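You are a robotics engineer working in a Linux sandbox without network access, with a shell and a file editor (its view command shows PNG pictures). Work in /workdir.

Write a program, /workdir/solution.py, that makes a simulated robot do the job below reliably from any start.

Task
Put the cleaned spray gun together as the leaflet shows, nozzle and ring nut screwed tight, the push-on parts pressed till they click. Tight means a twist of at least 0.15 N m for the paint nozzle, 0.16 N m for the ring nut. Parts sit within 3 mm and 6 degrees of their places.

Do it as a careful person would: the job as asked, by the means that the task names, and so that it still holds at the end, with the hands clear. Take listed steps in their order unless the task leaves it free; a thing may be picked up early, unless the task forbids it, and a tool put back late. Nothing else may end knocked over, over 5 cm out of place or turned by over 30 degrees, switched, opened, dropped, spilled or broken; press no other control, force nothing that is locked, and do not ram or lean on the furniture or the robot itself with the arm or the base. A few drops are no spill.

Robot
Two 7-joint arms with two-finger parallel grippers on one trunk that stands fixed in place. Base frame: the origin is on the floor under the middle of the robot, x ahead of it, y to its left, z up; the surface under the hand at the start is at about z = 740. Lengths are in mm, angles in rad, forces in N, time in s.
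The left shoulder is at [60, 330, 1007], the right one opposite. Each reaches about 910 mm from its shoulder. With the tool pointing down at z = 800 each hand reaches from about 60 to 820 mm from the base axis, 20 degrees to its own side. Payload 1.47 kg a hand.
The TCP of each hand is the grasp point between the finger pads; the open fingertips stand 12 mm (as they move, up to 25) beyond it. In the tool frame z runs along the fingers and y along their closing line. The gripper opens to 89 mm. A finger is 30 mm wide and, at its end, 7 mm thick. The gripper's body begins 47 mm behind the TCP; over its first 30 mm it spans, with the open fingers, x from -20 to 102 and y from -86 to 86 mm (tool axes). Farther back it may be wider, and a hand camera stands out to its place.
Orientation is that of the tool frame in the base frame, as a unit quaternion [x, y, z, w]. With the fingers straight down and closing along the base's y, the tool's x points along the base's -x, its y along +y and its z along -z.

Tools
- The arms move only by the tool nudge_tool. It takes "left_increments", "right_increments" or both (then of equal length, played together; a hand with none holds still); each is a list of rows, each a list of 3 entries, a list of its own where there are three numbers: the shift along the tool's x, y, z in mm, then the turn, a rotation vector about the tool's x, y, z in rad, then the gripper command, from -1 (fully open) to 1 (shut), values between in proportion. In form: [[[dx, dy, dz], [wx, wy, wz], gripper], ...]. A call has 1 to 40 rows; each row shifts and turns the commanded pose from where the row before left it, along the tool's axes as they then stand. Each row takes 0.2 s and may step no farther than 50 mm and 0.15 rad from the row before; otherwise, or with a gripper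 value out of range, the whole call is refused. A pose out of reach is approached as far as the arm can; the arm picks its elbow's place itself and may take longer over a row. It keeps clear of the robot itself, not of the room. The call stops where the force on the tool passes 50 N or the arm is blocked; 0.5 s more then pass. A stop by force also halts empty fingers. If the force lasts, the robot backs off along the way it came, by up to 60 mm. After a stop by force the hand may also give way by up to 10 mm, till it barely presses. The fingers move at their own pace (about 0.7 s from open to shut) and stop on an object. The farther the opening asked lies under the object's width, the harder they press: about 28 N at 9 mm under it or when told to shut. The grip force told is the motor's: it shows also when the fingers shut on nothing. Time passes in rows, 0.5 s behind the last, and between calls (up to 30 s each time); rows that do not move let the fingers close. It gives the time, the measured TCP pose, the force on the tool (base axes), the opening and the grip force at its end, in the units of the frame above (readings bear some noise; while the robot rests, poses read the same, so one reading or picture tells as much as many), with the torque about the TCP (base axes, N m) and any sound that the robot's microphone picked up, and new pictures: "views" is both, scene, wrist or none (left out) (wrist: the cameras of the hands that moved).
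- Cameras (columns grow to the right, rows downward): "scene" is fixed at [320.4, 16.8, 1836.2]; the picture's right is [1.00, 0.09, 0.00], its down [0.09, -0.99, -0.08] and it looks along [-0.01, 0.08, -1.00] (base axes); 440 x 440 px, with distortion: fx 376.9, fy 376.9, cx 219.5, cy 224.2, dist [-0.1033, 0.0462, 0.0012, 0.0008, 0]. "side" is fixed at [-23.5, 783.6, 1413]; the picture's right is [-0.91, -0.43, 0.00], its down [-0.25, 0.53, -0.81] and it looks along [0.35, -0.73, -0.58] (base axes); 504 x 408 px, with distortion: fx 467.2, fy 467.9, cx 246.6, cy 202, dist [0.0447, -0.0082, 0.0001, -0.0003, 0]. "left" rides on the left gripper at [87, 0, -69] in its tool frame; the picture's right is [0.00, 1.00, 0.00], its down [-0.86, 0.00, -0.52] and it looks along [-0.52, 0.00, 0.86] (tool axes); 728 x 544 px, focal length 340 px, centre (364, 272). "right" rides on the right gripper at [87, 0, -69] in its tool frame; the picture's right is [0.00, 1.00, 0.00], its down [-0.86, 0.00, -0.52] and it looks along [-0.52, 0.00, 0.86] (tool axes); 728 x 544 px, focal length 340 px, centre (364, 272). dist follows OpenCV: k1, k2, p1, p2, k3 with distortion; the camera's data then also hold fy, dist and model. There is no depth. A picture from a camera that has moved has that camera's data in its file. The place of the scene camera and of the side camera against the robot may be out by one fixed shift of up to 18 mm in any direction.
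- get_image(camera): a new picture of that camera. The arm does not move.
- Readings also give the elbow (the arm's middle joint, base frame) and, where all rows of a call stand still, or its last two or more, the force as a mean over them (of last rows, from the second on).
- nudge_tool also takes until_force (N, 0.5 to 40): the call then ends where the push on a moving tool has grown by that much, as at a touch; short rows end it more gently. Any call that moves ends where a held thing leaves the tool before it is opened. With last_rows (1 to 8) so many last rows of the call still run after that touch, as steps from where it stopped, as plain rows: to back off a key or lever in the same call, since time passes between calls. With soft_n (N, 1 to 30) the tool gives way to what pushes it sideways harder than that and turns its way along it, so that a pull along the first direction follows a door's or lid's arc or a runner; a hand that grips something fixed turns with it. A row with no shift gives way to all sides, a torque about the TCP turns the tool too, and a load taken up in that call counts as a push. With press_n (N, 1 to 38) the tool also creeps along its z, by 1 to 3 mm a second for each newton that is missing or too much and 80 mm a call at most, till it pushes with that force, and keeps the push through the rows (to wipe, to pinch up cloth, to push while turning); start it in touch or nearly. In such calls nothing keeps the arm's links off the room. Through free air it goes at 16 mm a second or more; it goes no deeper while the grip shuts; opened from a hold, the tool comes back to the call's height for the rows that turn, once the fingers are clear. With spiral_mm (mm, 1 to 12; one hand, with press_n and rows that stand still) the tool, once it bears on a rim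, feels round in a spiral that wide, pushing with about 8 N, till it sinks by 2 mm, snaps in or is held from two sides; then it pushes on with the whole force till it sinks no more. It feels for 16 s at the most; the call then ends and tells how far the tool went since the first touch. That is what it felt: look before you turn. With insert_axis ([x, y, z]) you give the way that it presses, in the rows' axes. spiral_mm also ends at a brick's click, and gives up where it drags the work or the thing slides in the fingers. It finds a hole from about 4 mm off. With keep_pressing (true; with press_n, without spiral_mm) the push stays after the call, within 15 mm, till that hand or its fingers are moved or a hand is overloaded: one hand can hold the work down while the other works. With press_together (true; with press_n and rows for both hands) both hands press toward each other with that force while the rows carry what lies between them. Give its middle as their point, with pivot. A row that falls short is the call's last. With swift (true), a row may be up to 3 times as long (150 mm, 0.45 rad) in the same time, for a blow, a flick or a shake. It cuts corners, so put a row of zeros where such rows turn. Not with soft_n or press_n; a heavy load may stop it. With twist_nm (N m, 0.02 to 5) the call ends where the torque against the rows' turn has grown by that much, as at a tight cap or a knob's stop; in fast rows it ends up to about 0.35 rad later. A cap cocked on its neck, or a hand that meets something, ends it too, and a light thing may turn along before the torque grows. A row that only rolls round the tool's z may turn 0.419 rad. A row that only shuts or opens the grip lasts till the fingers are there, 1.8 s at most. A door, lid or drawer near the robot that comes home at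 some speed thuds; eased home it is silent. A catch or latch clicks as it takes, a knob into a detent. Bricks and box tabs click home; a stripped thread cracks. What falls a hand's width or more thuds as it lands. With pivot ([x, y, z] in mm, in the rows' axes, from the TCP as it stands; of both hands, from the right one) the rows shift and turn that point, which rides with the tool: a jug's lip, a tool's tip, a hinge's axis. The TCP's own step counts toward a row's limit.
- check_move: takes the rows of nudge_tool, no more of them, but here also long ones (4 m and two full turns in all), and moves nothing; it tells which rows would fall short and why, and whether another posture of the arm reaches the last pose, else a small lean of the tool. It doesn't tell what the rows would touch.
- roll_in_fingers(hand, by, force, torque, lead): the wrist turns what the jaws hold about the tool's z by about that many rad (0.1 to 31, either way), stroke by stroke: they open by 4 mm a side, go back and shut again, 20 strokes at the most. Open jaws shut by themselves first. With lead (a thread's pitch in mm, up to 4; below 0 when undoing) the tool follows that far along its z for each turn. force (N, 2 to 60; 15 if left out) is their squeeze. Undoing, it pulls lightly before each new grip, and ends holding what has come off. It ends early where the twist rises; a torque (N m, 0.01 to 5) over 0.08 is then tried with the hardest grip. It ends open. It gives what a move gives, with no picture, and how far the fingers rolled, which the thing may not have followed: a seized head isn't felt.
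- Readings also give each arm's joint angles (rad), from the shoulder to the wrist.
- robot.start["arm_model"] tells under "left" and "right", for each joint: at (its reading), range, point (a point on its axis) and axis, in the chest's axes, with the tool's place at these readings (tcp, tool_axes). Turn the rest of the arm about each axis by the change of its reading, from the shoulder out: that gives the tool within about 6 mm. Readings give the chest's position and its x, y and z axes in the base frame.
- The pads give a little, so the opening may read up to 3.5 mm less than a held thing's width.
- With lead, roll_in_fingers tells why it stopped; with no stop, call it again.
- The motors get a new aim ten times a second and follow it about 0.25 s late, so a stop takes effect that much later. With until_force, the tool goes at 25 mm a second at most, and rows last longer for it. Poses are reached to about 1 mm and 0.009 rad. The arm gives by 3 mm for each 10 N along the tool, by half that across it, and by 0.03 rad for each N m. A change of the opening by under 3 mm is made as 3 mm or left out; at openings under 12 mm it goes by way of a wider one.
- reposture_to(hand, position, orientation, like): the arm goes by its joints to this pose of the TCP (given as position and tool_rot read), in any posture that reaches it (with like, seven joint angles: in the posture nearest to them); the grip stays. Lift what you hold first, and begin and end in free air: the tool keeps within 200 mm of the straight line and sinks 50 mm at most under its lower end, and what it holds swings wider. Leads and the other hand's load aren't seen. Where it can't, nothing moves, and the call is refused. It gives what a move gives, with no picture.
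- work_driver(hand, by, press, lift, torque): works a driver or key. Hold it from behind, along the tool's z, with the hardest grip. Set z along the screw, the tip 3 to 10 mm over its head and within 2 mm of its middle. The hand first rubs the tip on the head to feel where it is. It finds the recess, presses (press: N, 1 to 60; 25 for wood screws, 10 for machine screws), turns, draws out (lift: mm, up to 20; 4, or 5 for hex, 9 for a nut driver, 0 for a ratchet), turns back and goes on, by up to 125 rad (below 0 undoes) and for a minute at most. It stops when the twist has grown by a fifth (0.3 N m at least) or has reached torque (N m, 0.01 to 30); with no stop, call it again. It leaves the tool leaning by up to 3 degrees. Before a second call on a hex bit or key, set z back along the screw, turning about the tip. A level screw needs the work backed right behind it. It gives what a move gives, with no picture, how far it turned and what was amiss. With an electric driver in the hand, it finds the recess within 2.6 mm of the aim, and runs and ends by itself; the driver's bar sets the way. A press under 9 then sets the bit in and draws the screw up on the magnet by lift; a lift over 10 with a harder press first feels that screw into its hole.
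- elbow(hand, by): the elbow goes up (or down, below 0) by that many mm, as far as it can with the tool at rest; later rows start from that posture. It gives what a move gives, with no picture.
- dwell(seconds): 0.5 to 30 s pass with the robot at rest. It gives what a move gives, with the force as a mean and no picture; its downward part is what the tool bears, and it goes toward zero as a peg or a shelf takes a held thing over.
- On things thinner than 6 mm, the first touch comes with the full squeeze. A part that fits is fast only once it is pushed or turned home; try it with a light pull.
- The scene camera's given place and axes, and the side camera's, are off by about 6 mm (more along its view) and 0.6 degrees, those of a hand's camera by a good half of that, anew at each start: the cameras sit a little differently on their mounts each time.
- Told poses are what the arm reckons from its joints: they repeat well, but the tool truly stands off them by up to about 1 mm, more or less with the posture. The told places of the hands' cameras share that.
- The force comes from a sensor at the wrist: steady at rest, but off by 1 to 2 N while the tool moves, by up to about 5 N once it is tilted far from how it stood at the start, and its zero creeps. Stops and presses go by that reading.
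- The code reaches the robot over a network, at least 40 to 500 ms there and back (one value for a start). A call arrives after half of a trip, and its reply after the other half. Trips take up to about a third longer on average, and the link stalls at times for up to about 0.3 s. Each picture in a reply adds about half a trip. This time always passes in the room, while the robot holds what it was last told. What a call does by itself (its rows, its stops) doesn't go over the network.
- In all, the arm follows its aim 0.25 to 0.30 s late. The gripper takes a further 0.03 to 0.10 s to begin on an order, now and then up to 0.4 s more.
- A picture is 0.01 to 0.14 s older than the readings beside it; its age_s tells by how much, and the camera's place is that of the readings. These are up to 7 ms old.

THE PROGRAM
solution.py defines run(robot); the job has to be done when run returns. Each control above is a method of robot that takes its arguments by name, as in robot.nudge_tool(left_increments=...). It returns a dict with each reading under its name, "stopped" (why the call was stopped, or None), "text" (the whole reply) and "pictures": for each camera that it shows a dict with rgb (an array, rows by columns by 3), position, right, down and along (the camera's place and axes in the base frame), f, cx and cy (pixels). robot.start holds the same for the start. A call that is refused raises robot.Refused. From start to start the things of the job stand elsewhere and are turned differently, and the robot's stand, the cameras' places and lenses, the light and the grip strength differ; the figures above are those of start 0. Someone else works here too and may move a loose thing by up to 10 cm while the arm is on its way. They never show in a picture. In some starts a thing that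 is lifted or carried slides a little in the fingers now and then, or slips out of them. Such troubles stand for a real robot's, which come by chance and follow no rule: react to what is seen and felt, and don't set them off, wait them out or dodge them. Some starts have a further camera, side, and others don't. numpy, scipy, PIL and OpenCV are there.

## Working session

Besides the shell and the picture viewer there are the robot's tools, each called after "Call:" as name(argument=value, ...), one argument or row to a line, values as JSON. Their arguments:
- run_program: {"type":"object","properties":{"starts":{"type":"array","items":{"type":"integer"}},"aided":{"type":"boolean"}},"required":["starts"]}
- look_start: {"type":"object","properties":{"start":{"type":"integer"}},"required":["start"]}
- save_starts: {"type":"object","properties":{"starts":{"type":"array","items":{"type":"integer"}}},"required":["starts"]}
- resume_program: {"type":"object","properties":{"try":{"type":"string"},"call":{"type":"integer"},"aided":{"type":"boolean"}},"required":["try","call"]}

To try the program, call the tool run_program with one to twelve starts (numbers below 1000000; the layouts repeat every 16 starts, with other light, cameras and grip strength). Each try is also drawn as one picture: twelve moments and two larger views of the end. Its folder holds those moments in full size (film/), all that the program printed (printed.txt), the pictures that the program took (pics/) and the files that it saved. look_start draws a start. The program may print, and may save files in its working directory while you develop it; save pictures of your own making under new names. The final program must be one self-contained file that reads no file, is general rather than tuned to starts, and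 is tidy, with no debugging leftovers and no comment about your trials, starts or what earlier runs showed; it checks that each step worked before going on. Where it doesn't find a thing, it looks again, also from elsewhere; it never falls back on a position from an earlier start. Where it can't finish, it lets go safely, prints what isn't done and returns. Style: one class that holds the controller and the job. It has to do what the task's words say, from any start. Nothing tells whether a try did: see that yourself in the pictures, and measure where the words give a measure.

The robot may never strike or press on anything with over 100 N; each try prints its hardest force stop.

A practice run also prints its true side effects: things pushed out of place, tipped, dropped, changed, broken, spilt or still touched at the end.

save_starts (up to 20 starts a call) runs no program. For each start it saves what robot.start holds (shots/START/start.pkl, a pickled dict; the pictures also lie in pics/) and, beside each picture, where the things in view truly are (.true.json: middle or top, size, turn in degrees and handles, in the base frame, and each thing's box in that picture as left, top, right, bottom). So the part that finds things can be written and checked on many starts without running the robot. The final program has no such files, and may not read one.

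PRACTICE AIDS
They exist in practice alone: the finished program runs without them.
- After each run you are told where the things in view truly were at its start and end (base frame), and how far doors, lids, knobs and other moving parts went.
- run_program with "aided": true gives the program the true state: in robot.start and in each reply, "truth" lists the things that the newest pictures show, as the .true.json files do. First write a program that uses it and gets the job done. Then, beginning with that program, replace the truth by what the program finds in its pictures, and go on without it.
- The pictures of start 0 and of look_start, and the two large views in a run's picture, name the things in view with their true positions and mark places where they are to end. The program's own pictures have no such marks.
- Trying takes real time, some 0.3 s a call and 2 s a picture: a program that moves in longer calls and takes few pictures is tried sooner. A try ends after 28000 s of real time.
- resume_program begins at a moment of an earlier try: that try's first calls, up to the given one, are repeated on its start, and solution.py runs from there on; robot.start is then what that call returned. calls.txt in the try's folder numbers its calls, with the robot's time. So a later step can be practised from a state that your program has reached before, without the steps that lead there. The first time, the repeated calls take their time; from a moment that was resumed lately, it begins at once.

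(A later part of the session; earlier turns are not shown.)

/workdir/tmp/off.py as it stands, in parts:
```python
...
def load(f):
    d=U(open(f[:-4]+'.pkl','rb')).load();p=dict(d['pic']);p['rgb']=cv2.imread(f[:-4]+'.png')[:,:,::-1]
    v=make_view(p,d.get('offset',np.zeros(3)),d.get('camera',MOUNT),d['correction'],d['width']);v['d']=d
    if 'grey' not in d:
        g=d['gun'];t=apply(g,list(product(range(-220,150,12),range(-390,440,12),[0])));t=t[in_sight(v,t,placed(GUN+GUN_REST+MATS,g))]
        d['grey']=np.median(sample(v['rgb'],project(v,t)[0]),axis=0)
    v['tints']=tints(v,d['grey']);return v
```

Call:
run_program(
  starts=[101,104,105],
  aided=true,
)

```text
start 101: the program ran to its end; ended at 2156 s after 1258 calls; force stops 0; side effects: none; picture: runs/076_start101/film.png
truly, at the start (base frame, mm): valve spring middle [581.0, 214.0, 758.0], turned -71.0 degrees; valve stem middle [524.0, -15.0, 766.0], turned -122.0 degrees; nozzle seal middle [275.0, 240.0, 757.0], turned -90.0 degrees; air baffle middle [347.0, 16.0, 746.0], turned -17.0 degrees; air cap middle [319.0, -85.0, 761.0], turned 138.0 degrees; air filter middle [268.0, 5.0, 761.0], turned -103.0 degrees; paint nozzle middle [325.0, -175.0, 754.0], turned 62.0 degrees; ring nut middle [472.0, 169.0, 760.0], turned -173.0 degrees; filter cover middle [630.0, 263.0, 750.0], turned 102.0 degrees; fan knob middle [313.0, 143.0, 754.0], turned -61.0 degrees; cup gasket middle [473.0, -317.0, 775.0], turned 180.0 degrees; suction tube middle [364.0, -310.0, 763.0], turned 0.0 degrees; tube strainer middle [281.0, -314.0, 764.0], turned 180.0 degrees
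truly, at the end (base frame, mm): valve spring middle [425.0, -40.0, 863.0], turned -112.0 degrees; valve stem middle [426.0, -40.0, 882.0], turned -107.0 degrees; nozzle seal middle [425.0, -40.0, 867.0], turned -102.0 degrees; air baffle middle [425.0, -40.0, 871.0], turned -119.0 degrees; air cap middle [425.0, -40.0, 898.0], turned 90.0 degrees; air filter middle [425.0, 20.0, 811.0], turned -87.0 degrees; paint nozzle middle [425.0, -40.0, 890.0], turned 152.0 degrees; ring nut middle [425.0, -40.0, 872.0], turned 157.0 degrees; filter cover middle [425.0, 20.0, 827.0], turned 42.0 degrees; fan knob middle [369.0, -40.0, 819.0], turned -61.0 degrees; cup gasket middle [425.0, -115.0, 840.0], turned 0.0 degrees; suction tube middle [425.0, -162.0, 840.0], turned 1.0 degrees; tube strainer middle [425.0, -214.0, 840.0], turned 178.0 degrees; flow cup middle [460.0, 460.0, 781.0], turned -90.0 degrees; paint sieve middle [360.0, 460.0, 762.0], turned -90.0 degrees; bubble level middle [280.0, 460.0, 759.0], turned -90.0 degrees
ring nut it can't be lifted | cup gasket the hand was stopped on its way | cup gasket it isn't to be found | cup gasket something has been moved | cup gasket it doesn't lie as planned | cup gasket it doesn't click | The spray gun is put together. | END t=2155 real=1329

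start 104: the program ran to its end; ended at 1181 s after 701 calls; force stops 0; side effects: none; picture: runs/076_start104/film.png
truly, at the start (base frame, mm): valve spring middle [419.0, -8.0, 758.0], turned 63.0 degrees; valve stem middle [355.0, -138.0, 766.0], turned 42.0 degrees; nozzle seal middle [325.0, 240.0, 757.0], turned -90.0 degrees; air baffle middle [587.0, -146.0, 746.0], turned -77.0 degrees; air cap middle [545.0, 60.0, 764.0], turned -161.0 degrees; air filter middle [484.0, 138.0, 767.0], turned 109.0 degrees; paint nozzle middle [412.0, -196.0, 751.0], turned -7.0 degrees; ring nut middle [343.0, 300.0, 758.0], turned -93.0 degrees; filter cover middle [302.0, -52.0, 750.0], turned 131.0 degrees; fan knob middle [442.0, 83.0, 754.0], turned -131.0 degrees; cup gasket middle [523.0, -317.0, 775.0], turned -180.0 degrees; suction tube middle [414.0, -310.0, 763.0], turned 0.0 degrees; tube strainer middle [331.0, -314.0, 764.0], turned 180.0 degrees; leaflet middle [756.0, -62.0, 873.0], turned -99.0 degrees
truly, at the end (base frame, mm): valve spring middle [475.0, -39.0, 863.0], turned -38.0 degrees; valve stem middle [475.0, -39.0, 882.0], turned 57.0 degrees; nozzle seal middle [475.0, -40.0, 867.0], turned -118.0 degrees; air baffle middle [475.0, -41.0, 871.0], turned -76.0 degrees; air cap middle [475.0, -40.0, 898.0], turned 93.0 degrees; air filter middle [475.0, 20.0, 811.0], turned 102.0 degrees; paint nozzle middle [475.0, -40.0, 890.0], turned 135.0 degrees; ring nut middle [475.0, -40.0, 872.0], turned -148.0 degrees; filter cover middle [475.0, 20.0, 827.0], turned 146.0 degrees; fan knob middle [419.0, -40.0, 819.0], turned -130.0 degrees; cup gasket middle [475.0, -114.0, 840.0], turned -180.0 degrees; suction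 tube middle [475.0, -162.0, 840.0], turned 0.0 degrees; tube strainer middle [475.0, -214.0, 840.0], turned 178.0 degrees; bubble level middle [330.0, 460.0, 759.0], turned -90.0 degrees; paint sieve middle [410.0, 460.0, 762.0], turned -90.0 degrees; flow cup middle [510.0, 460.0, 781.0], turned -90.0 degrees
paint nozzle it can't be lifted | paint nozzle the hand was stopped on its way | The spray gun is put together. | END t=1181 real=791

start 105: the program ran to its end; ended at 1427 s after 799 calls; force stops 0; side effects: none; picture: runs/076_start105/film.png
truly, at the start (base frame, mm): valve spring middle [417.0, 201.0, 764.0], turned -35.0 degrees; valve stem middle [346.0, 454.0, 766.0], turned -158.0 degrees; nozzle seal middle [325.0, 340.0, 757.0], turned -90.0 degrees; air baffle middle [542.0, 62.0, 746.0], turned 50.0 degrees; air cap middle [637.0, 383.0, 761.0], turned 12.0 degrees; air filter middle [520.0, 240.0, 767.0], turned -146.0 degrees; paint nozzle middle [376.0, 11.0, 754.0], turned 36.0 degrees; ring nut middle [300.0, 154.0, 758.0], turned 66.0 degrees; filter cover middle [541.0, 372.0, 756.0], turned 30.0 degrees; fan knob middle [396.0, 111.0, 748.0], turned 83.0 degrees; cup gasket middle [523.0, -217.0, 775.0], turned -180.0 degrees; suction tube middle [414.0, -210.0, 763.0], turned 0.0 degrees; tube strainer middle [331.0, -214.0, 764.0], turned 180.0 degrees
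truly, at the end (base frame, mm): valve spring middle [475.0, 60.0, 863.0], turned -54.0 degrees; valve stem middle [476.0, 60.0, 882.0], turned 141.0 degrees; nozzle seal middle [475.0, 60.0, 867.0], turned -119.0 degrees; air baffle middle [476.0, 60.0, 871.0], turned 18.0 degrees; air cap middle [475.0, 60.0, 898.0], turned -89.0 degrees; air filter middle [475.0, 120.0, 811.0], turned -175.0 degrees; paint nozzle middle [475.0, 60.0, 890.0], turned 24.0 degrees; ring nut middle [475.0, 60.0, 872.0], turned 105.0 degrees; filter cover middle [475.0, 120.0, 827.0], turned -31.0 degrees; fan knob middle [419.0, 60.0, 819.0], turned -22.0 degrees; cup gasket middle [475.0, -14.0, 840.0], turned 0.0 degrees; suction tube middle [475.0, -62.0, 840.0], turned 1.0 degrees; tube strainer middle [475.0, -114.0, 840.0], turned 178.0 degrees; bubble level middle [330.0, 560.0, 759.0], turned -90.0 degrees; paint sieve middle [410.0, 560.0, 762.0], turned -90.0 degrees; flow cup middle [510.0, 560.0, 781.0], turned -90.0 degrees
cup gasket the hand was stopped on its way | cup gasket it isn't to be found | cup gasket it doesn't lie as planned | The spray gun is put together. | END t=1427 real=892
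```

```bash
cd /workdir && cat lib.py | head -80; ls tmp | head -150; ls runs/075_start101/pics | wc -l; ls runs/075_start101/pics | tail -4; cat runs/075_start101/pics/100_*.json; ./chk 076; ls runs/076_start101/my/*.ck
```

```text
import numpy as np, os, sys, cv2, time, pickle
from scipy.spatial.transform import Rotation as Rot
DOWN=np.array([[-1.,0,0],[0,1,0],[0,0,-1]])
def rz(a): return Rot.from_rotvec([0,0,a]).as_matrix()
def ry(a): return Rot.from_rotvec([0,a,0]).as_matrix()
def rx(a): return Rot.from_rotvec([a,0,0]).as_matrix()
rad=np.radians
np.set_printoptions(suppress=True,precision=3,linewidth=160)
class J:
    def __init__(s,r):
        s.r=r; s.last=r.start; s.g={'left':-1,'right':-1}; s.n=0
    def pose(s,h):
        return np.array(s.last[h+'_position']),Rot.from_quat(s.last[h+'_tool_rot']).as_matrix()
    def go(s,h,p,R,step=45,quiet=False,**k):
        p0,R0=s.pose(h); p=np.array(p,float)
        w=Rot.from_matrix(R0.T@R).as_rotvec()
        n=int(max(1,np.ceil(np.linalg.norm(p-p0)/step),np.ceil(np.linalg.norm(w)/0.14)))
        rows=[];Rc=R0
        for i in range(n):
            rows.append([(Rc.T@(p-p0)/n).tolist(),(w/n).tolist(),s.g[h]]); Rc=Rc@Rot.from_rotvec(w/n).as_matrix()
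        s.last=s.r.nudge_tool(**{h+'_increments':rows},**k)
        p1,R1=s.pose(h)
        if not quiet: print('go',h,p.round(1),'err',(p1-p).round(1),Rot.from_matrix(R1@R.T).as_rotvec().round(3),s.last['stopped'],s.last['time'],s.last[h+'_contact_force'])
    def snap(s,h,name):
        r=s.r.get_image(camera=h); p=r['pictures'][h]
        os.makedirs('my',exist_ok=True)
        pickle.dump(dict(pic=p,truth=r.get('truth'),pos=s.last[h+'_position'] if h in s.g else None,rot=s.last[h+'_tool_rot'] if h in s.g else None),open(f'my/{name}.pkl','wb'))
        cv2.imwrite(f'my/{name}.png',p['rgb'][:,:,::-1])
        return p
    def look(s,h,target,along,dist,right=(0,1,0),name='x'):
        a=np.array(along,float);a/=np.linalg.norm(a)
        r=np.array(right,float); r-=a*(r@a); r/=np.linalg.norm(r)
        d=np.cross(a,r)
        C=np.array([r,d,a]).T
        Ct=np.array([[0,1,0],[-0.856,0,-0.517],[-0.517,0,0.856]]).T
        R=C@Ct.T
        c=np.array(target)-a*dist
        s.go(h,c-R@np.array([87,0,-69]),R)
        return s.snap(h,name)
def tip(w): return 12+np.sqrt(55**2-(35.465-(88.8-w)/2)**2)-42.04
def gv(w): return float(np.clip(1-w/44.4,-1,1))
def grip(j,h,w,n=1,**k):
    j.g[h]=gv(w); j.last=j.r.nudge_tool(**{h+'_increments':[[[0,0,0],[0,0,0],j.g[h]]]*n},**k)
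    print('grip',w,j.last[h+'_grip_width'],j.last[h+'_grasp_force'],j.last[h+'_contact_force'],j.last['stopped'])
def truth(j):
    r=j.r.get_image(camera='scene'); return {t['name']:t for t in r['truth']}
def quat(R): return Rot.from_matrix(R).as_quat().tolist()
R0.pkl
R1.pkl
a.pk
a.png
a.txt
b.pk
b.png
b.txt
bundle.py
colours.pkl
common.py
counter
crop.py
d1.py
d2.py
d3.py
d4.py
d5.py
d6.py
dlib.py
drop.py
dtruth.py
e1.py
e10.py
e11.py
e12.py
e13.py
e14.py
e15.py
e16.py
e17.py
e18.py
e19.py
e2.py
e20.py
e21.py
e22.py
e23.py
e24.py
e25.py
e26.py
e27.py
e3.py
e4.py
e5.py
e6.py
e7.py
e8.py
e9.py
ed.py
edge.py
exp.py
final_075.py
full.py
g1.py
g10.py
g2.py
g3.py
g4.py
g5.py
g6.py
g7.py
g8.py
g9.py
grid.py
gunfit.py
gunfit2.py
gunfit3.py
gunp.pkl
gunp3.pkl
handview.py
layouts.pkl
mont.py
o.png
o2.png
off.py
offline.py
ortho.py
ov.py
parts.py
r.py
sc.py
scene0.png
scene1.png
scene2.png
scene3.png
sideview.py
t1.py
t10.py
t11.py
t12.py
t13.py
t14.py
t15.py
t16.py
t17.py
t18.py
t19.py
t2.py
t20.py
t21.py
t22.py
t23.py
t24.py
t25.py
t3.py
t30.py
t31.py
t32.py
t33.py
t34.py
t35.py
t36.py
t37.py
t38.py
t39.py
t4.py
t40.py
t41.py
t42.py
t43.py
t44.py
t45.py
t46.py
t47.py
t48.py
t49.py
t5.py
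t50.py
t51.py
t52.py
t53.py
t54.py
t55.py
t56.out
t56.py
t57.py
t58.py
t59.py
t59a.out
t59b.out
t6.py
t60.py
t61.py
t62.py
t7.py
t70.py
t71.py
t72.py
t73.py
364
443_right.json
443_right.png
444_right.json
444_right.png
076_start101 snaps 5 tight 2 thuds 0 setbacks 9 slid 11 ['END t=2155 real=1329']
076_start104 snaps 5 tight 2 thuds 1 setbacks 2 slid 5 ['END t=1181 real=791']
076_start105 snaps 5 tight 2 thuds 0 setbacks 4 slid 6 ['END t=1427 real=892']
runs/076_start101/my/ck_baffle.ck
runs/076_start101/my/ck_cap.ck
runs/076_start101/my/ck_cover.ck
runs/076_start101/my/ck_filter.ck
runs/076_start101/my/ck_gasket.ck
runs/076_start101/my/ck_knob.ck
runs/076_start101/my/ck_nozzle.ck
runs/076_start101/my/ck_nut.ck
runs/076_start101/my/ck_seal.ck
runs/076_start101/my/ck_spring.ck
runs/076_start101/my/ck_stem.ck
runs/076_start101/my/ck_strainer.ck
runs/076_start101/my/ck_tube.ckcat: 'runs/075_start101/pics/100_*.json': No such file or directory
```

```bash
cd /workdir && cat tmp/drop.py; cat tmp/ed.py; nproc; free -g
```

```text
exec(open('/workdir/tmp/full.py').read().split('def run(')[0])
class Drop(Full):
    """dev only: lets each listed part fall once while it is carried"""
    pending=False
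    def mount(s,name):
        s.pending=name.split()[1] in DROPS
        s.rng=np.random.default_rng(abs(int(s.gun[0,3]*1000))+len(s.done)+SEED)
        super().mount(name)
    def travel(s,h,goal):
        if s.pending and s.hold and sys._getframe(1).f_code.co_name in('bring','thread_seal'):
            s.pending=False; poses=s.path(h,s.route(h,goal),40,0.14)
            k=max(2,int(len(poses)*s.rng.uniform(0.25,0.8))); rows=s.rows(h,poses[:k+2]); old=s.opening[h]
            for r in rows[-2:]: r[2]=float(1-2*(s.width(h)+14)/OPEN)
            s.call('nudge_tool',**{h+'_increments':rows[-40:]}); s.aim[h]=s.tool(h); s.grip(h,0); s.look(h)
            print('  DROPPED at',s.tool(h)[:3,3]-s.gun[:3,3]); s.true(s.hold.name)
            raise Setback('(drop)')
        super().travel(h,goal)
CHAINS=[['fan knob'],['air filter','filter cover'],list(PARTS)[3:10],[GASKET],[TUBE,STRAINER]]
def run(robot):
    j=Drop(robot);bad=[]
    try:
        if RESUME: j.restore(RESUME[0]); j.reading=dict(robot.start); j.done=list(j.fitted)
        else: j.set_up()
        for chain in CHAINS:
            for name in chain:
                if name in j.done or RESUME and list(PARTS).index(name)<[n.split()[1] for n in PARTS].index(RESUME[0].split('ck_')[1][:-3]): continue
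                if RESUME and name.split()[1] in RESUME[1:]: raise StopIteration
                try: j.mount(name); j.done.append(name)
                except Setback as e:
                    print('FAILED',e); j.true(name); bad.append(str(e)); j.stand_clear(); j.strayed.pop(name,None) if name not in j.loose else 0; break
    except StopIteration: pass
    except Exception: traceback.print_exc(file=sys.stdout); bad.append('CRASH')
    print('END t=%.0f real=%.0f'%(j.reading['time'],time.time()-j.t0))
    sys.stdout=j.out; print('FAILED:',bad,'t=%.0f'%j.reading['time'])
RESUME=['/workdir/runs/067_start76/my/ck_gasket.ck','tube'];SEED=6
DROPS=[n.split()[1] for n in PARTS]
import glob
def sub(old,new,count=1):
    hits=[f for f in glob.glob('/workdir/src/*.py') if old in open(f).read()]
    assert len(hits)==1,(hits,old)
    s=open(hits[0]).read(); assert s.count(old)==count,(s.count(old),old)
    open(hits[0],'w').write(s.replace(old,new))
2
               total        used        free      shared  buff/cache   available
Mem:               3           0           3           0           0           3
Swap:              0           0           0
```

```bash
cd /workdir && cat runs/075_start101/pics/444_right.json; echo; for s in 101 104 105; do ls runs/075_start$s/pics/*.png | wc -l; done; cat tmp/offline.py | head -60; cat tmp/t73.py; cat tmp/mont.py
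```

```text
{"position": [406.0, 44.0, 1025.0], "right": [0.973, 0.2309, -0.0015], "down": [0.1981, -0.8317, 0.5187], "along": [0.1185, -0.505, -0.8549], "f": 340.5, "cx": 364.0, "cy": 272.0, "age_s": 0.054}
182
308
204
import sys,pickle,time,glob
exec(compile(''.join(open(f).read() for f in sorted(glob.glob('/workdir/src/[a-y]_*.py')))+open('/workdir/tmp/dtruth.py').read(),'src','exec'))
np.set_printoptions(suppress=True,precision=1,linewidth=170)
class Fake:
    start=pickle.load(open('/workdir/shots/0/start.pkl','rb'))
L=pickle.load(open('/workdir/tmp/layouts.pkl','rb'))
def setup(s):
    g,T=L[s];j=Assembler(Fake());j.gun=frame((*g,740))
    for n in PARTS:
        if n in T: j.loose[n]=truth_pose(T[n])
    t=T.get('leaflet',dict(centre=j.gun[:3,3]+(260,-30,0),yaw=-90))
    j.leaflet=leaflet_shape(frame((*t['centre'][:2],740),(0,0,radians(t['yaw']+90)))@frame((-96,0,0)))
    return j
exec(open('/workdir/tmp/t72.py').read().split('for n,ck,f')[0])
j,v=at('065',70,'tube','619');name=TUBE; j.loose[name]=stand(j,name,(152,-216,5.2),(-0.26,0.96,0))
print((inv(j.gun)@j.leaflet[1][1])[:3], distances(packed(j.leaflet),apply(j.loose[name],skin(name)),50).min())
im=np.uint8(v['rgb'][:,:,::-1].copy())
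for p in outline(v,j.leaflet,spacing=3)[1]: cv2.circle(im,tuple(np.int32(p)),1,(0,255,0),-1)
cv2.imwrite('o.png',im)
import pickle, numpy as np, cv2, json
for cam in ['scene']:
    ims=[]
    for s in range(16):
        d=pickle.load(open(f'shots/{s}/start.pkl','rb')); d.update(d['pictures'])
        im=d[cam]['rgb'][:,:,::-1].copy()
        im=cv2.resize(im,(440,440))
        cv2.putText(im,str(s),(5,25),0,1,(0,255,255),2)
        ims.append(im)
        print(s,[k for k in d if k in('scene','side','left','right')], d['left_position'], d['right_position'], d['scene']['position'], d['scene']['rgb'].shape, d['left']['rgb'].shape, d['left']['f'], d['right']['f'])
    for k in range(4):
        m=np.vstack([np.hstack(ims[4*k:4*k+2]),np.hstack(ims[4*k+2:4*k+4])])
        cv2.imwrite(f'tmp/scene{k}.png',cv2.resize(m,None,fx=1.6,fy=1.6,interpolation=cv2.INTER_CUBIC))
for s in range(16):
    print('start',s)
    th={}
    for c in ['scene','left','right','side']:
        try:
            for t in json.load(open(f'shots/{s}/pics/000_{c}.true.json'))['things']: th[t['name']]=t
        except Exception as e: pass
    for n in sorted(th):
        t=th[n]; print('   ',n,t['centre'],t['size'],t['yaw'],t['tilt'],t['foot_top_z'],{k:v for k,v in t.items() if k not in('name','centre','size','yaw','tilt','foot_top_z','box')} or '')
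```

```bash
cd /workdir && cat > tmp/seq.py <<'E'
import sys,glob,json,cv2,numpy as np
d,a,b=sys.argv[1],int(sys.argv[2]),int(sys.argv[3])
step=int(sys.argv[4]) if len(sys.argv)>4 else 1
fs=sorted(glob.glob(f'/workdir/runs/{d}/pics/*.png'),key=lambda f:int(f.split('/')[-1].split('_')[0]))
fs=[f for f in fs if a<=int(f.split('/')[-1].split('_')[0])<=b][::step]
ims=[]
for f in fs[:20]:
    j=json.load(open(f[:-4]+'.json')); im=cv2.resize(cv2.imread(f),(400,300),interpolation=cv2.INTER_AREA)
    cv2.putText(im,f.split('/')[-1][:-4]+' '+str([round(x) for x in j['position']]),(4,16),0,0.5,(0,255,255),2); ims.append(im)
while len(ims)%4: ims.append(0*ims[0])
cv2.imwrite('/workdir/tmp/o.png',np.vstack([np.hstack(ims[i:i+4]) for i in range(0,len(ims),4)]))
E
for s in 101 104 105; do echo $s; python3 - <<E
import glob,json
fs=sorted(glob.glob('/workdir/runs/075_start$s/pics/*.json'),key=lambda f:int(f.split('/')[-1].split('_')[0]))
print(' '.join(f.split('/')[-1][:-5].replace('_left','L').replace('_right','R')+':%d,%d,%d'%tuple(json.load(open(f))['position']) for f in fs[{101:30,104:150,105:75}[$s]:][:60]))
E
done; python3 tmp/seq.py 075_start101 70 140
```

```text
101
079L:545,208,1060 082L:321,359,1061 084L:546,360,1059 088L:322,142,1060 091L:388,98,902 094L:389,99,868 098L:387,100,843 101L:387,99,910 104L:445,-83,943 111L:457,-39,963 114L:335,-119,1023 118L:453,-18,1024 120L:321,40,1060 122L:450,-40,1060 127R:320,-119,1061 129R:320,-120,1061 132R:320,-248,1061 134R:432,-168,1060 136R:321,-89,1062 138R:321,-89,1062 140R:320,-246,1061 143R:432,-168,1060 145R:320,-87,1061 147R:320,-87,1061 149R:320,-247,1059 151R:431,-168,1061 154R:321,-87,1062 156R:321,-87,1062 158R:320,-247,1060 160R:430,-168,1062 162R:321,-88,1061 165R:321,-88,1061 167R:321,-247,1060 169R:431,-168,1061 171R:320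,-87,1061 173R:320,-87,1061 176R:321,-247,1060 178R:431,-167,1061 180R:320,-88,1061 182R:321,-291,1060 184R:545,-289,1061 187R:321,-121,1061 189R:545,-120,1060 191R:321,59,1061 193R:544,60,1060 198L:321,209,1060 200L:546,208,1060 202L:322,361,1060 204L:546,357,1058 209R:466,-400,1159 211R:320,-248,1061 213R:431,-168,1062 215R:320,-89,1061 217R:320,-290,1060 220R:546,-292,1061 222R:320,-121,1061 224R:544,-119,1061 226R:321,58,1061 228R:544,59,1061 233L:320,209,1061
104
513R:663,-104,835 515R:663,-105,903 518R:550,3,1021 520R:551,2,1010 524R:551,4,960 527R:550,3,1002 534L:545,60,1060 537L:632,32,906 539L:632,37,871 543L:632,43,847 545L:631,33,914 548L:442,-120,1029 550L:443,-125,1017 554L:443,-124,977 558L:441,-126,1021 562L:344,300,1060 565L:430,322,901 567L:430,317,865 571L:430,313,841 573L:430,321,907 576L:537,-100,1034 578L:538,-99,1021 582L:537,-99,962 586L:537,-99,1007 590L:538,-100,1004 595L:392,-65,954 597L:391,-64,999 603R:523,-317,1058 606R:608,-317,954 608R:608,-319,919 612R:608,-319,894 614R:607,-319,974 618R:565,-157,960 623R:475,-219,970 626R:543,-168,1024 629R:471,-28,1024 631R:425,-194,1060 633R:554,-113,1059 635R:424,-33,1059 638R:480,-183,1059 641R:540,-260,921 642R:540,-260,921 647R:478,-189,1060 650R:533,-286,911 653R:543,-276,881 654R:542,-276,881 656R:533,-284,908 660R:429,-268,1059 662R:560,-187,1060 664R:430,-107,1059 670R:481,-183,1058 673R:541,-261,922 674R:541,-261,922 679R:479,-188,1059 682R:584,-233,912 684R:586,-214,880 692R:431,-314,1060 694R:560,-234,1060 696R:430,-154,1059 698R:363,-289,1059
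105
248L:464,-25,1024 251L:549,105,1027 254L:345,453,1058 257L:423,497,920 259L:422,497,884 264L:423,497,858 266L:423,497,926 269L:554,17,1015 271L:547,24,1014 273L:547,24,1011 275L:547,24,1011 277L:547,24,1011 281L:548,27,1003 283L:552,32,988 286L:549,37,1033 290L:464,-25,1025 293L:549,105,1025 294L:549,105,1025 299L:552,16,1046 302L:464,-26,1025 306L:549,105,1025 308L:426,139,1060 310L:556,61,1060 312L:425,-20,1059 315L:596,459,1059 317L:365,458,1059 319L:597,310,1060 321L:365,309,1058 323L:596,160,1060 325L:365,160,1060 327L:596,-21,1058 329L:367,-19,1060 335R:596,-189,1058 337R:364,-191,1059 339R:319,-270,1059 342R:486,-269,1059 344R:664,-270,1059 346R:320,-101,1059 348R:484,-99,1060 350R:665,-98,1058 352R:320,70,1060 354R:484,69,1058 356R:665,70,1059 361L:321,229,1060 363L:485,229,1060 365L:667,230,1059 367L:322,389,1058 369L:485,389,1059 371L:666,390,1060 374L:558,39,1061 376L:426,-49,1059 378L:426,148,1060 381L:464,-25,1025 384L:550,106,1025 385L:550,106,1025 391L:551,16,1044 394L:464,-25,1026 397L:550,107,1025 399L:426,139,1060 401L:557,61,1060
```

View /workdir/tmp/o.png

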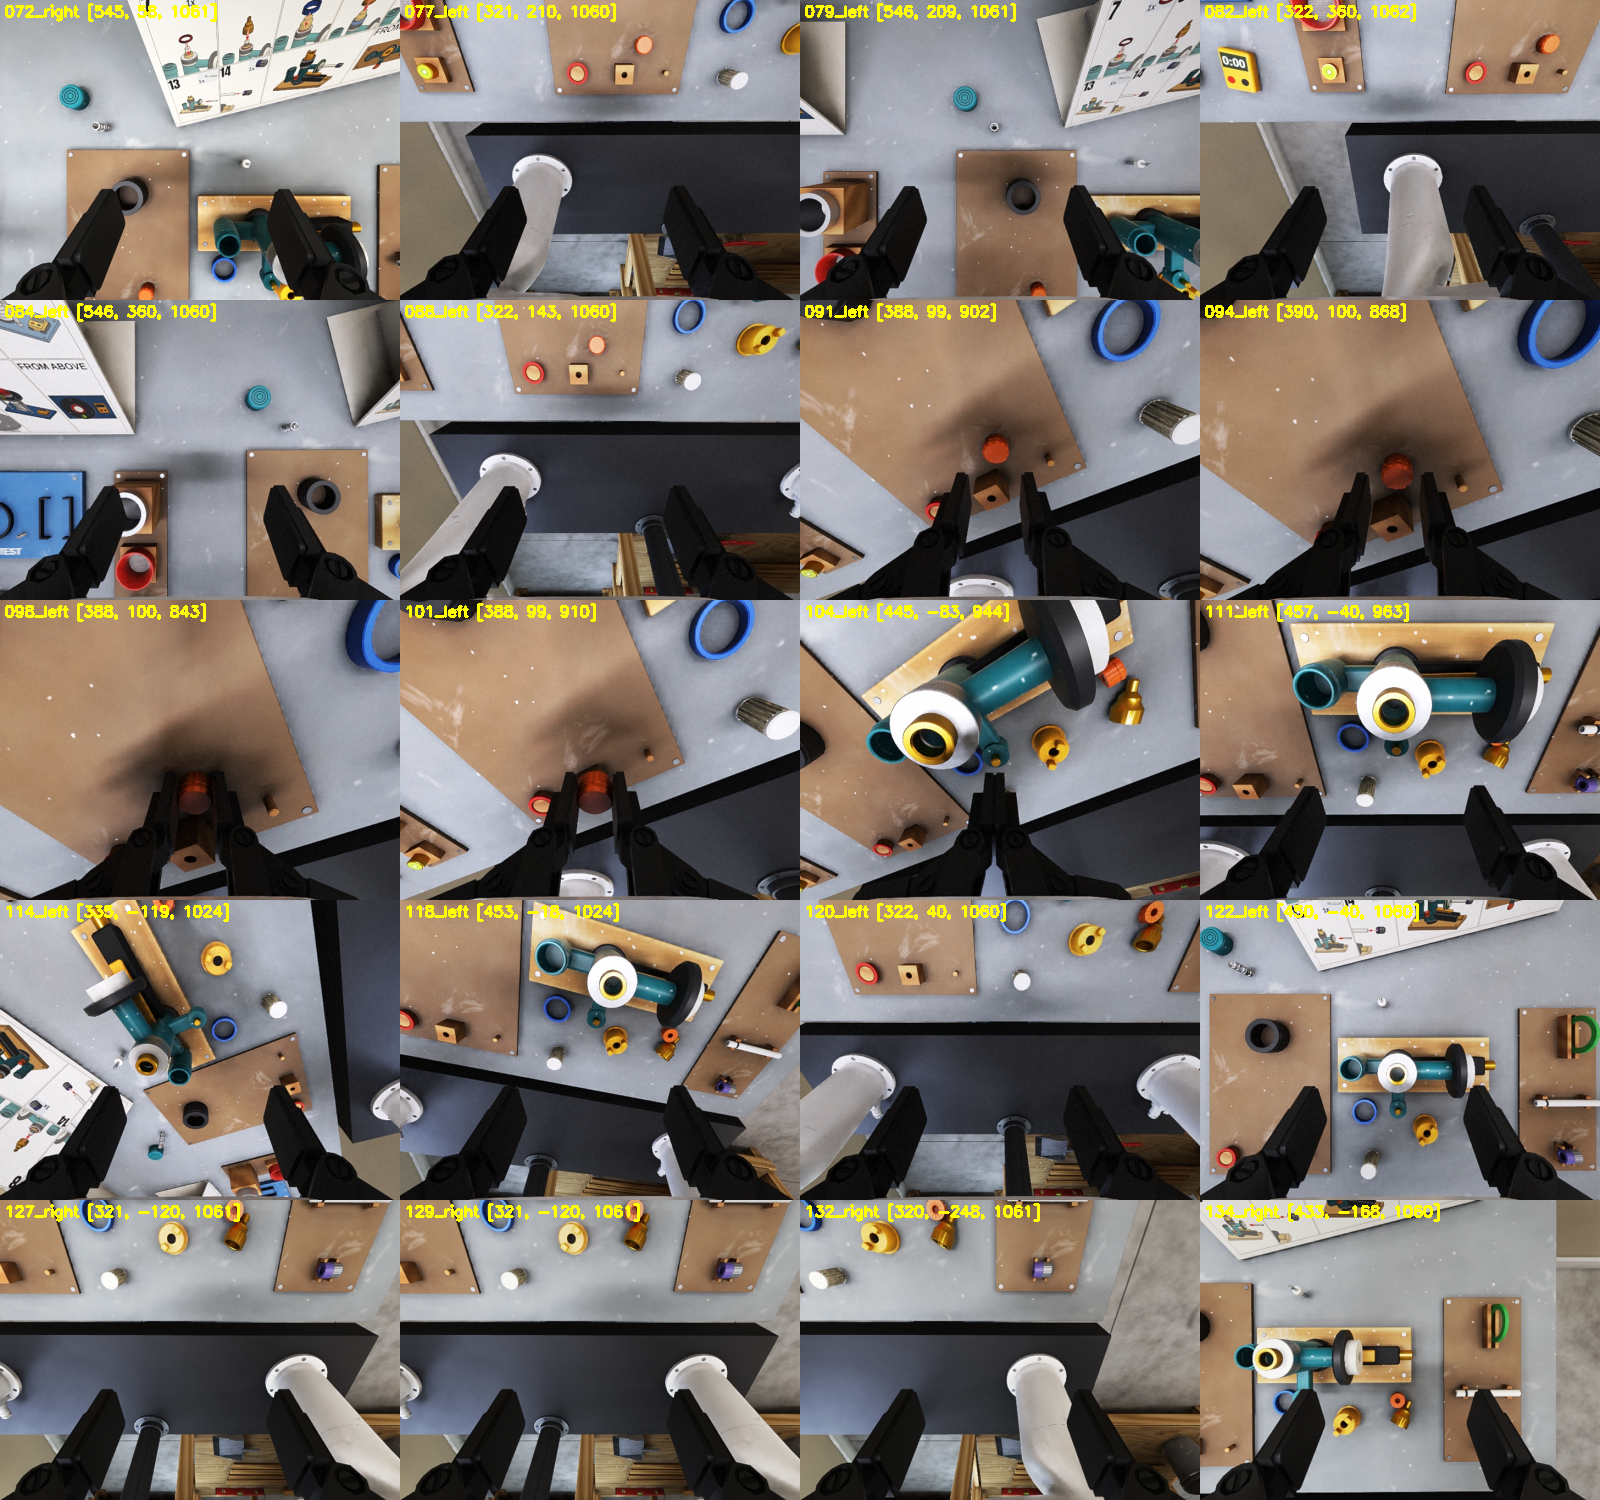

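```bash
cd /workdir && python3 tmp/seq.py 075_start104 612 700
```

```text
(no output)
```

View /workdir/tmp/o.png

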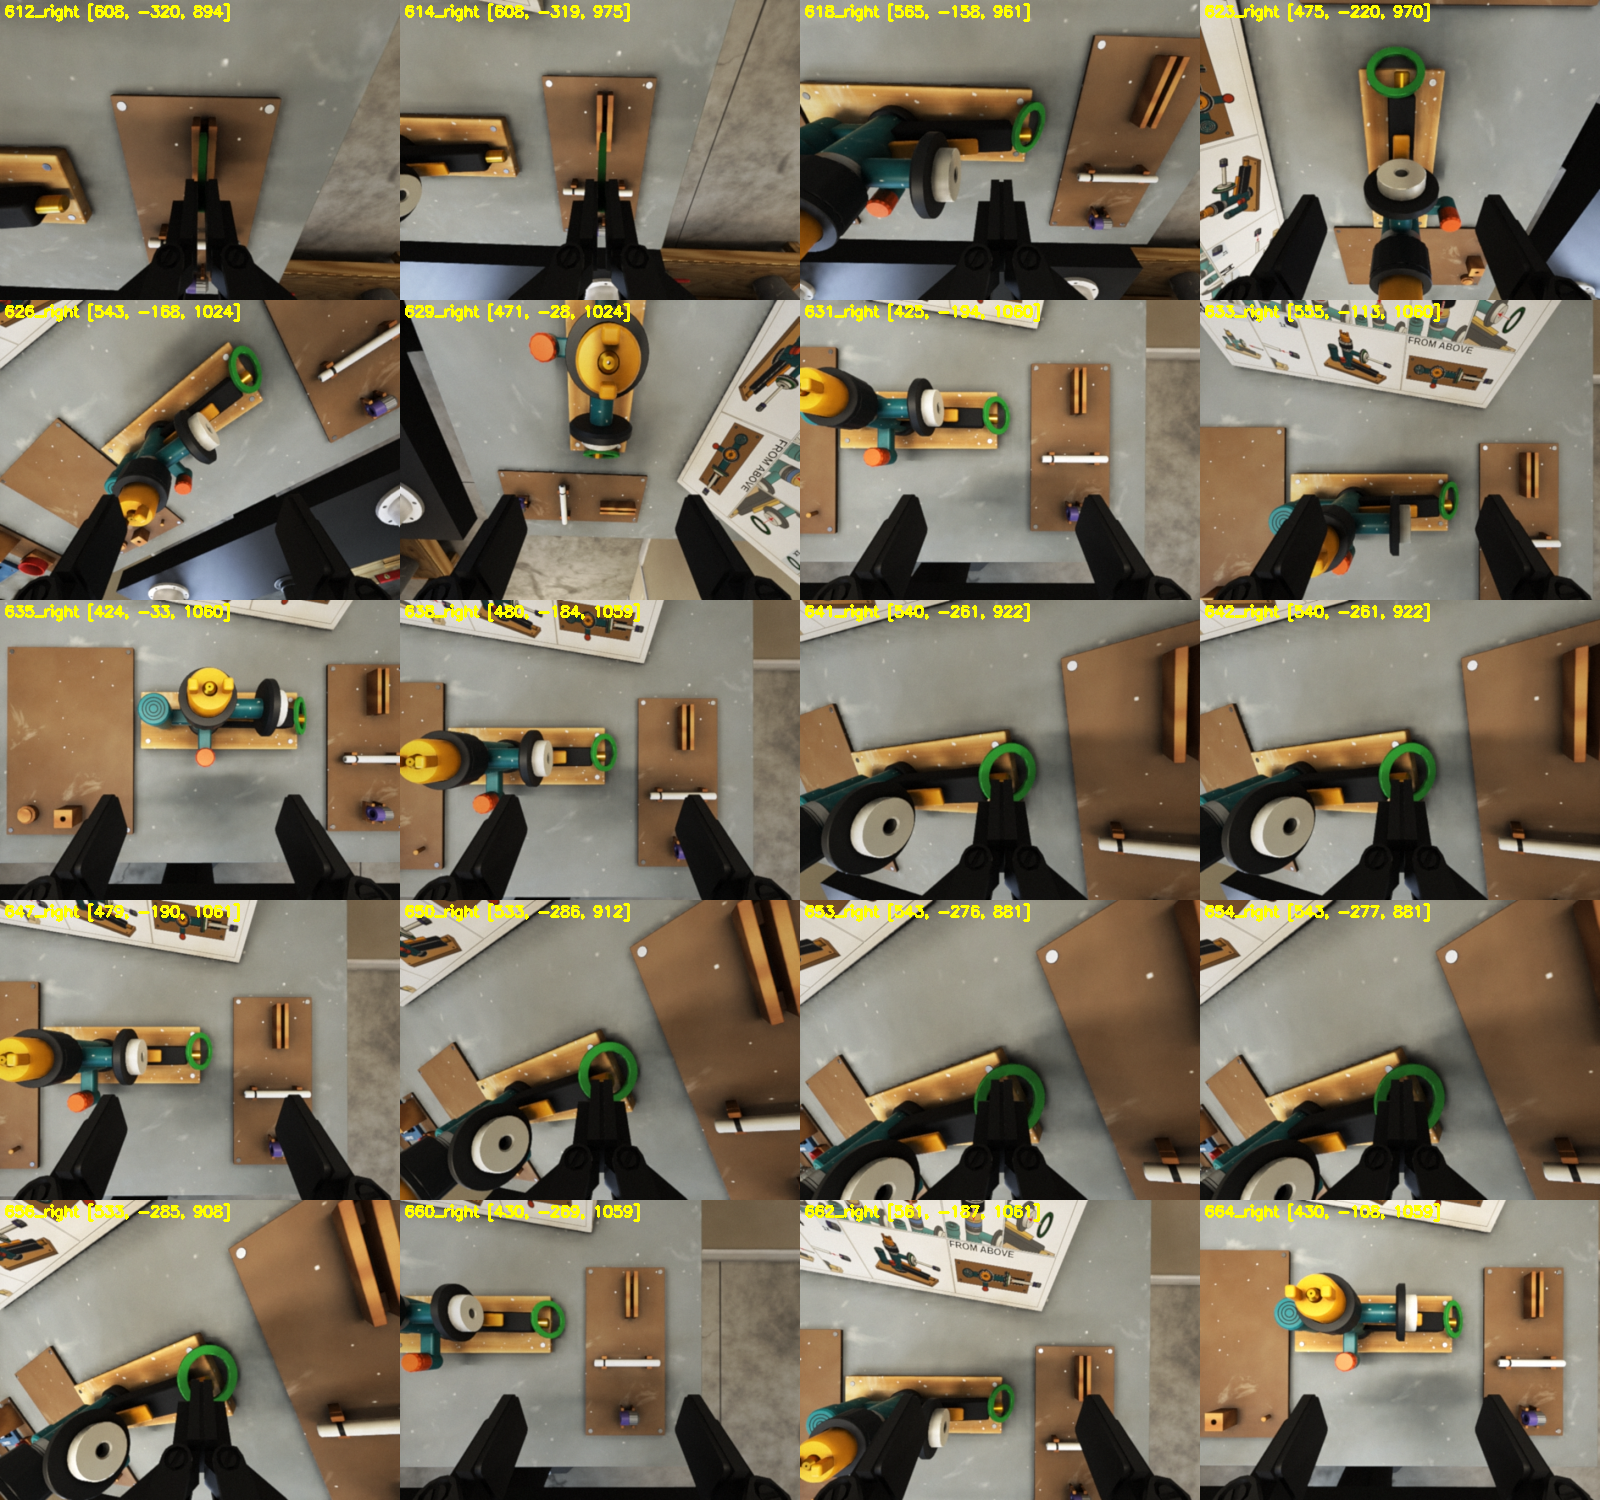

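```bash
cd /workdir && python3 tmp/seq.py 075_start105 264 312; python3 - <<'E'
import cv2,numpy as np
d='/workdir/runs/075_start104/pics/'
def c(f,x,y): return cv2.resize(cv2.imread(d+f)[max(y-80,0):max(y-80,0)+160,x-100:x+100],None,fx=2.6,fy=2.6,interpolation=cv2.INTER_CUBIC)
cv2.imwrite('/workdir/tmp/o2.png',np.vstack([np.hstack([c('618_right.png',410,230),c('623_right.png',360,130),c('626_right.png',440,130)]),np.hstack([c('641_right.png',370,310),c('650_right.png',370,310),c('612_right.png',100,380)])]))
E
```

```text
(no output)
```

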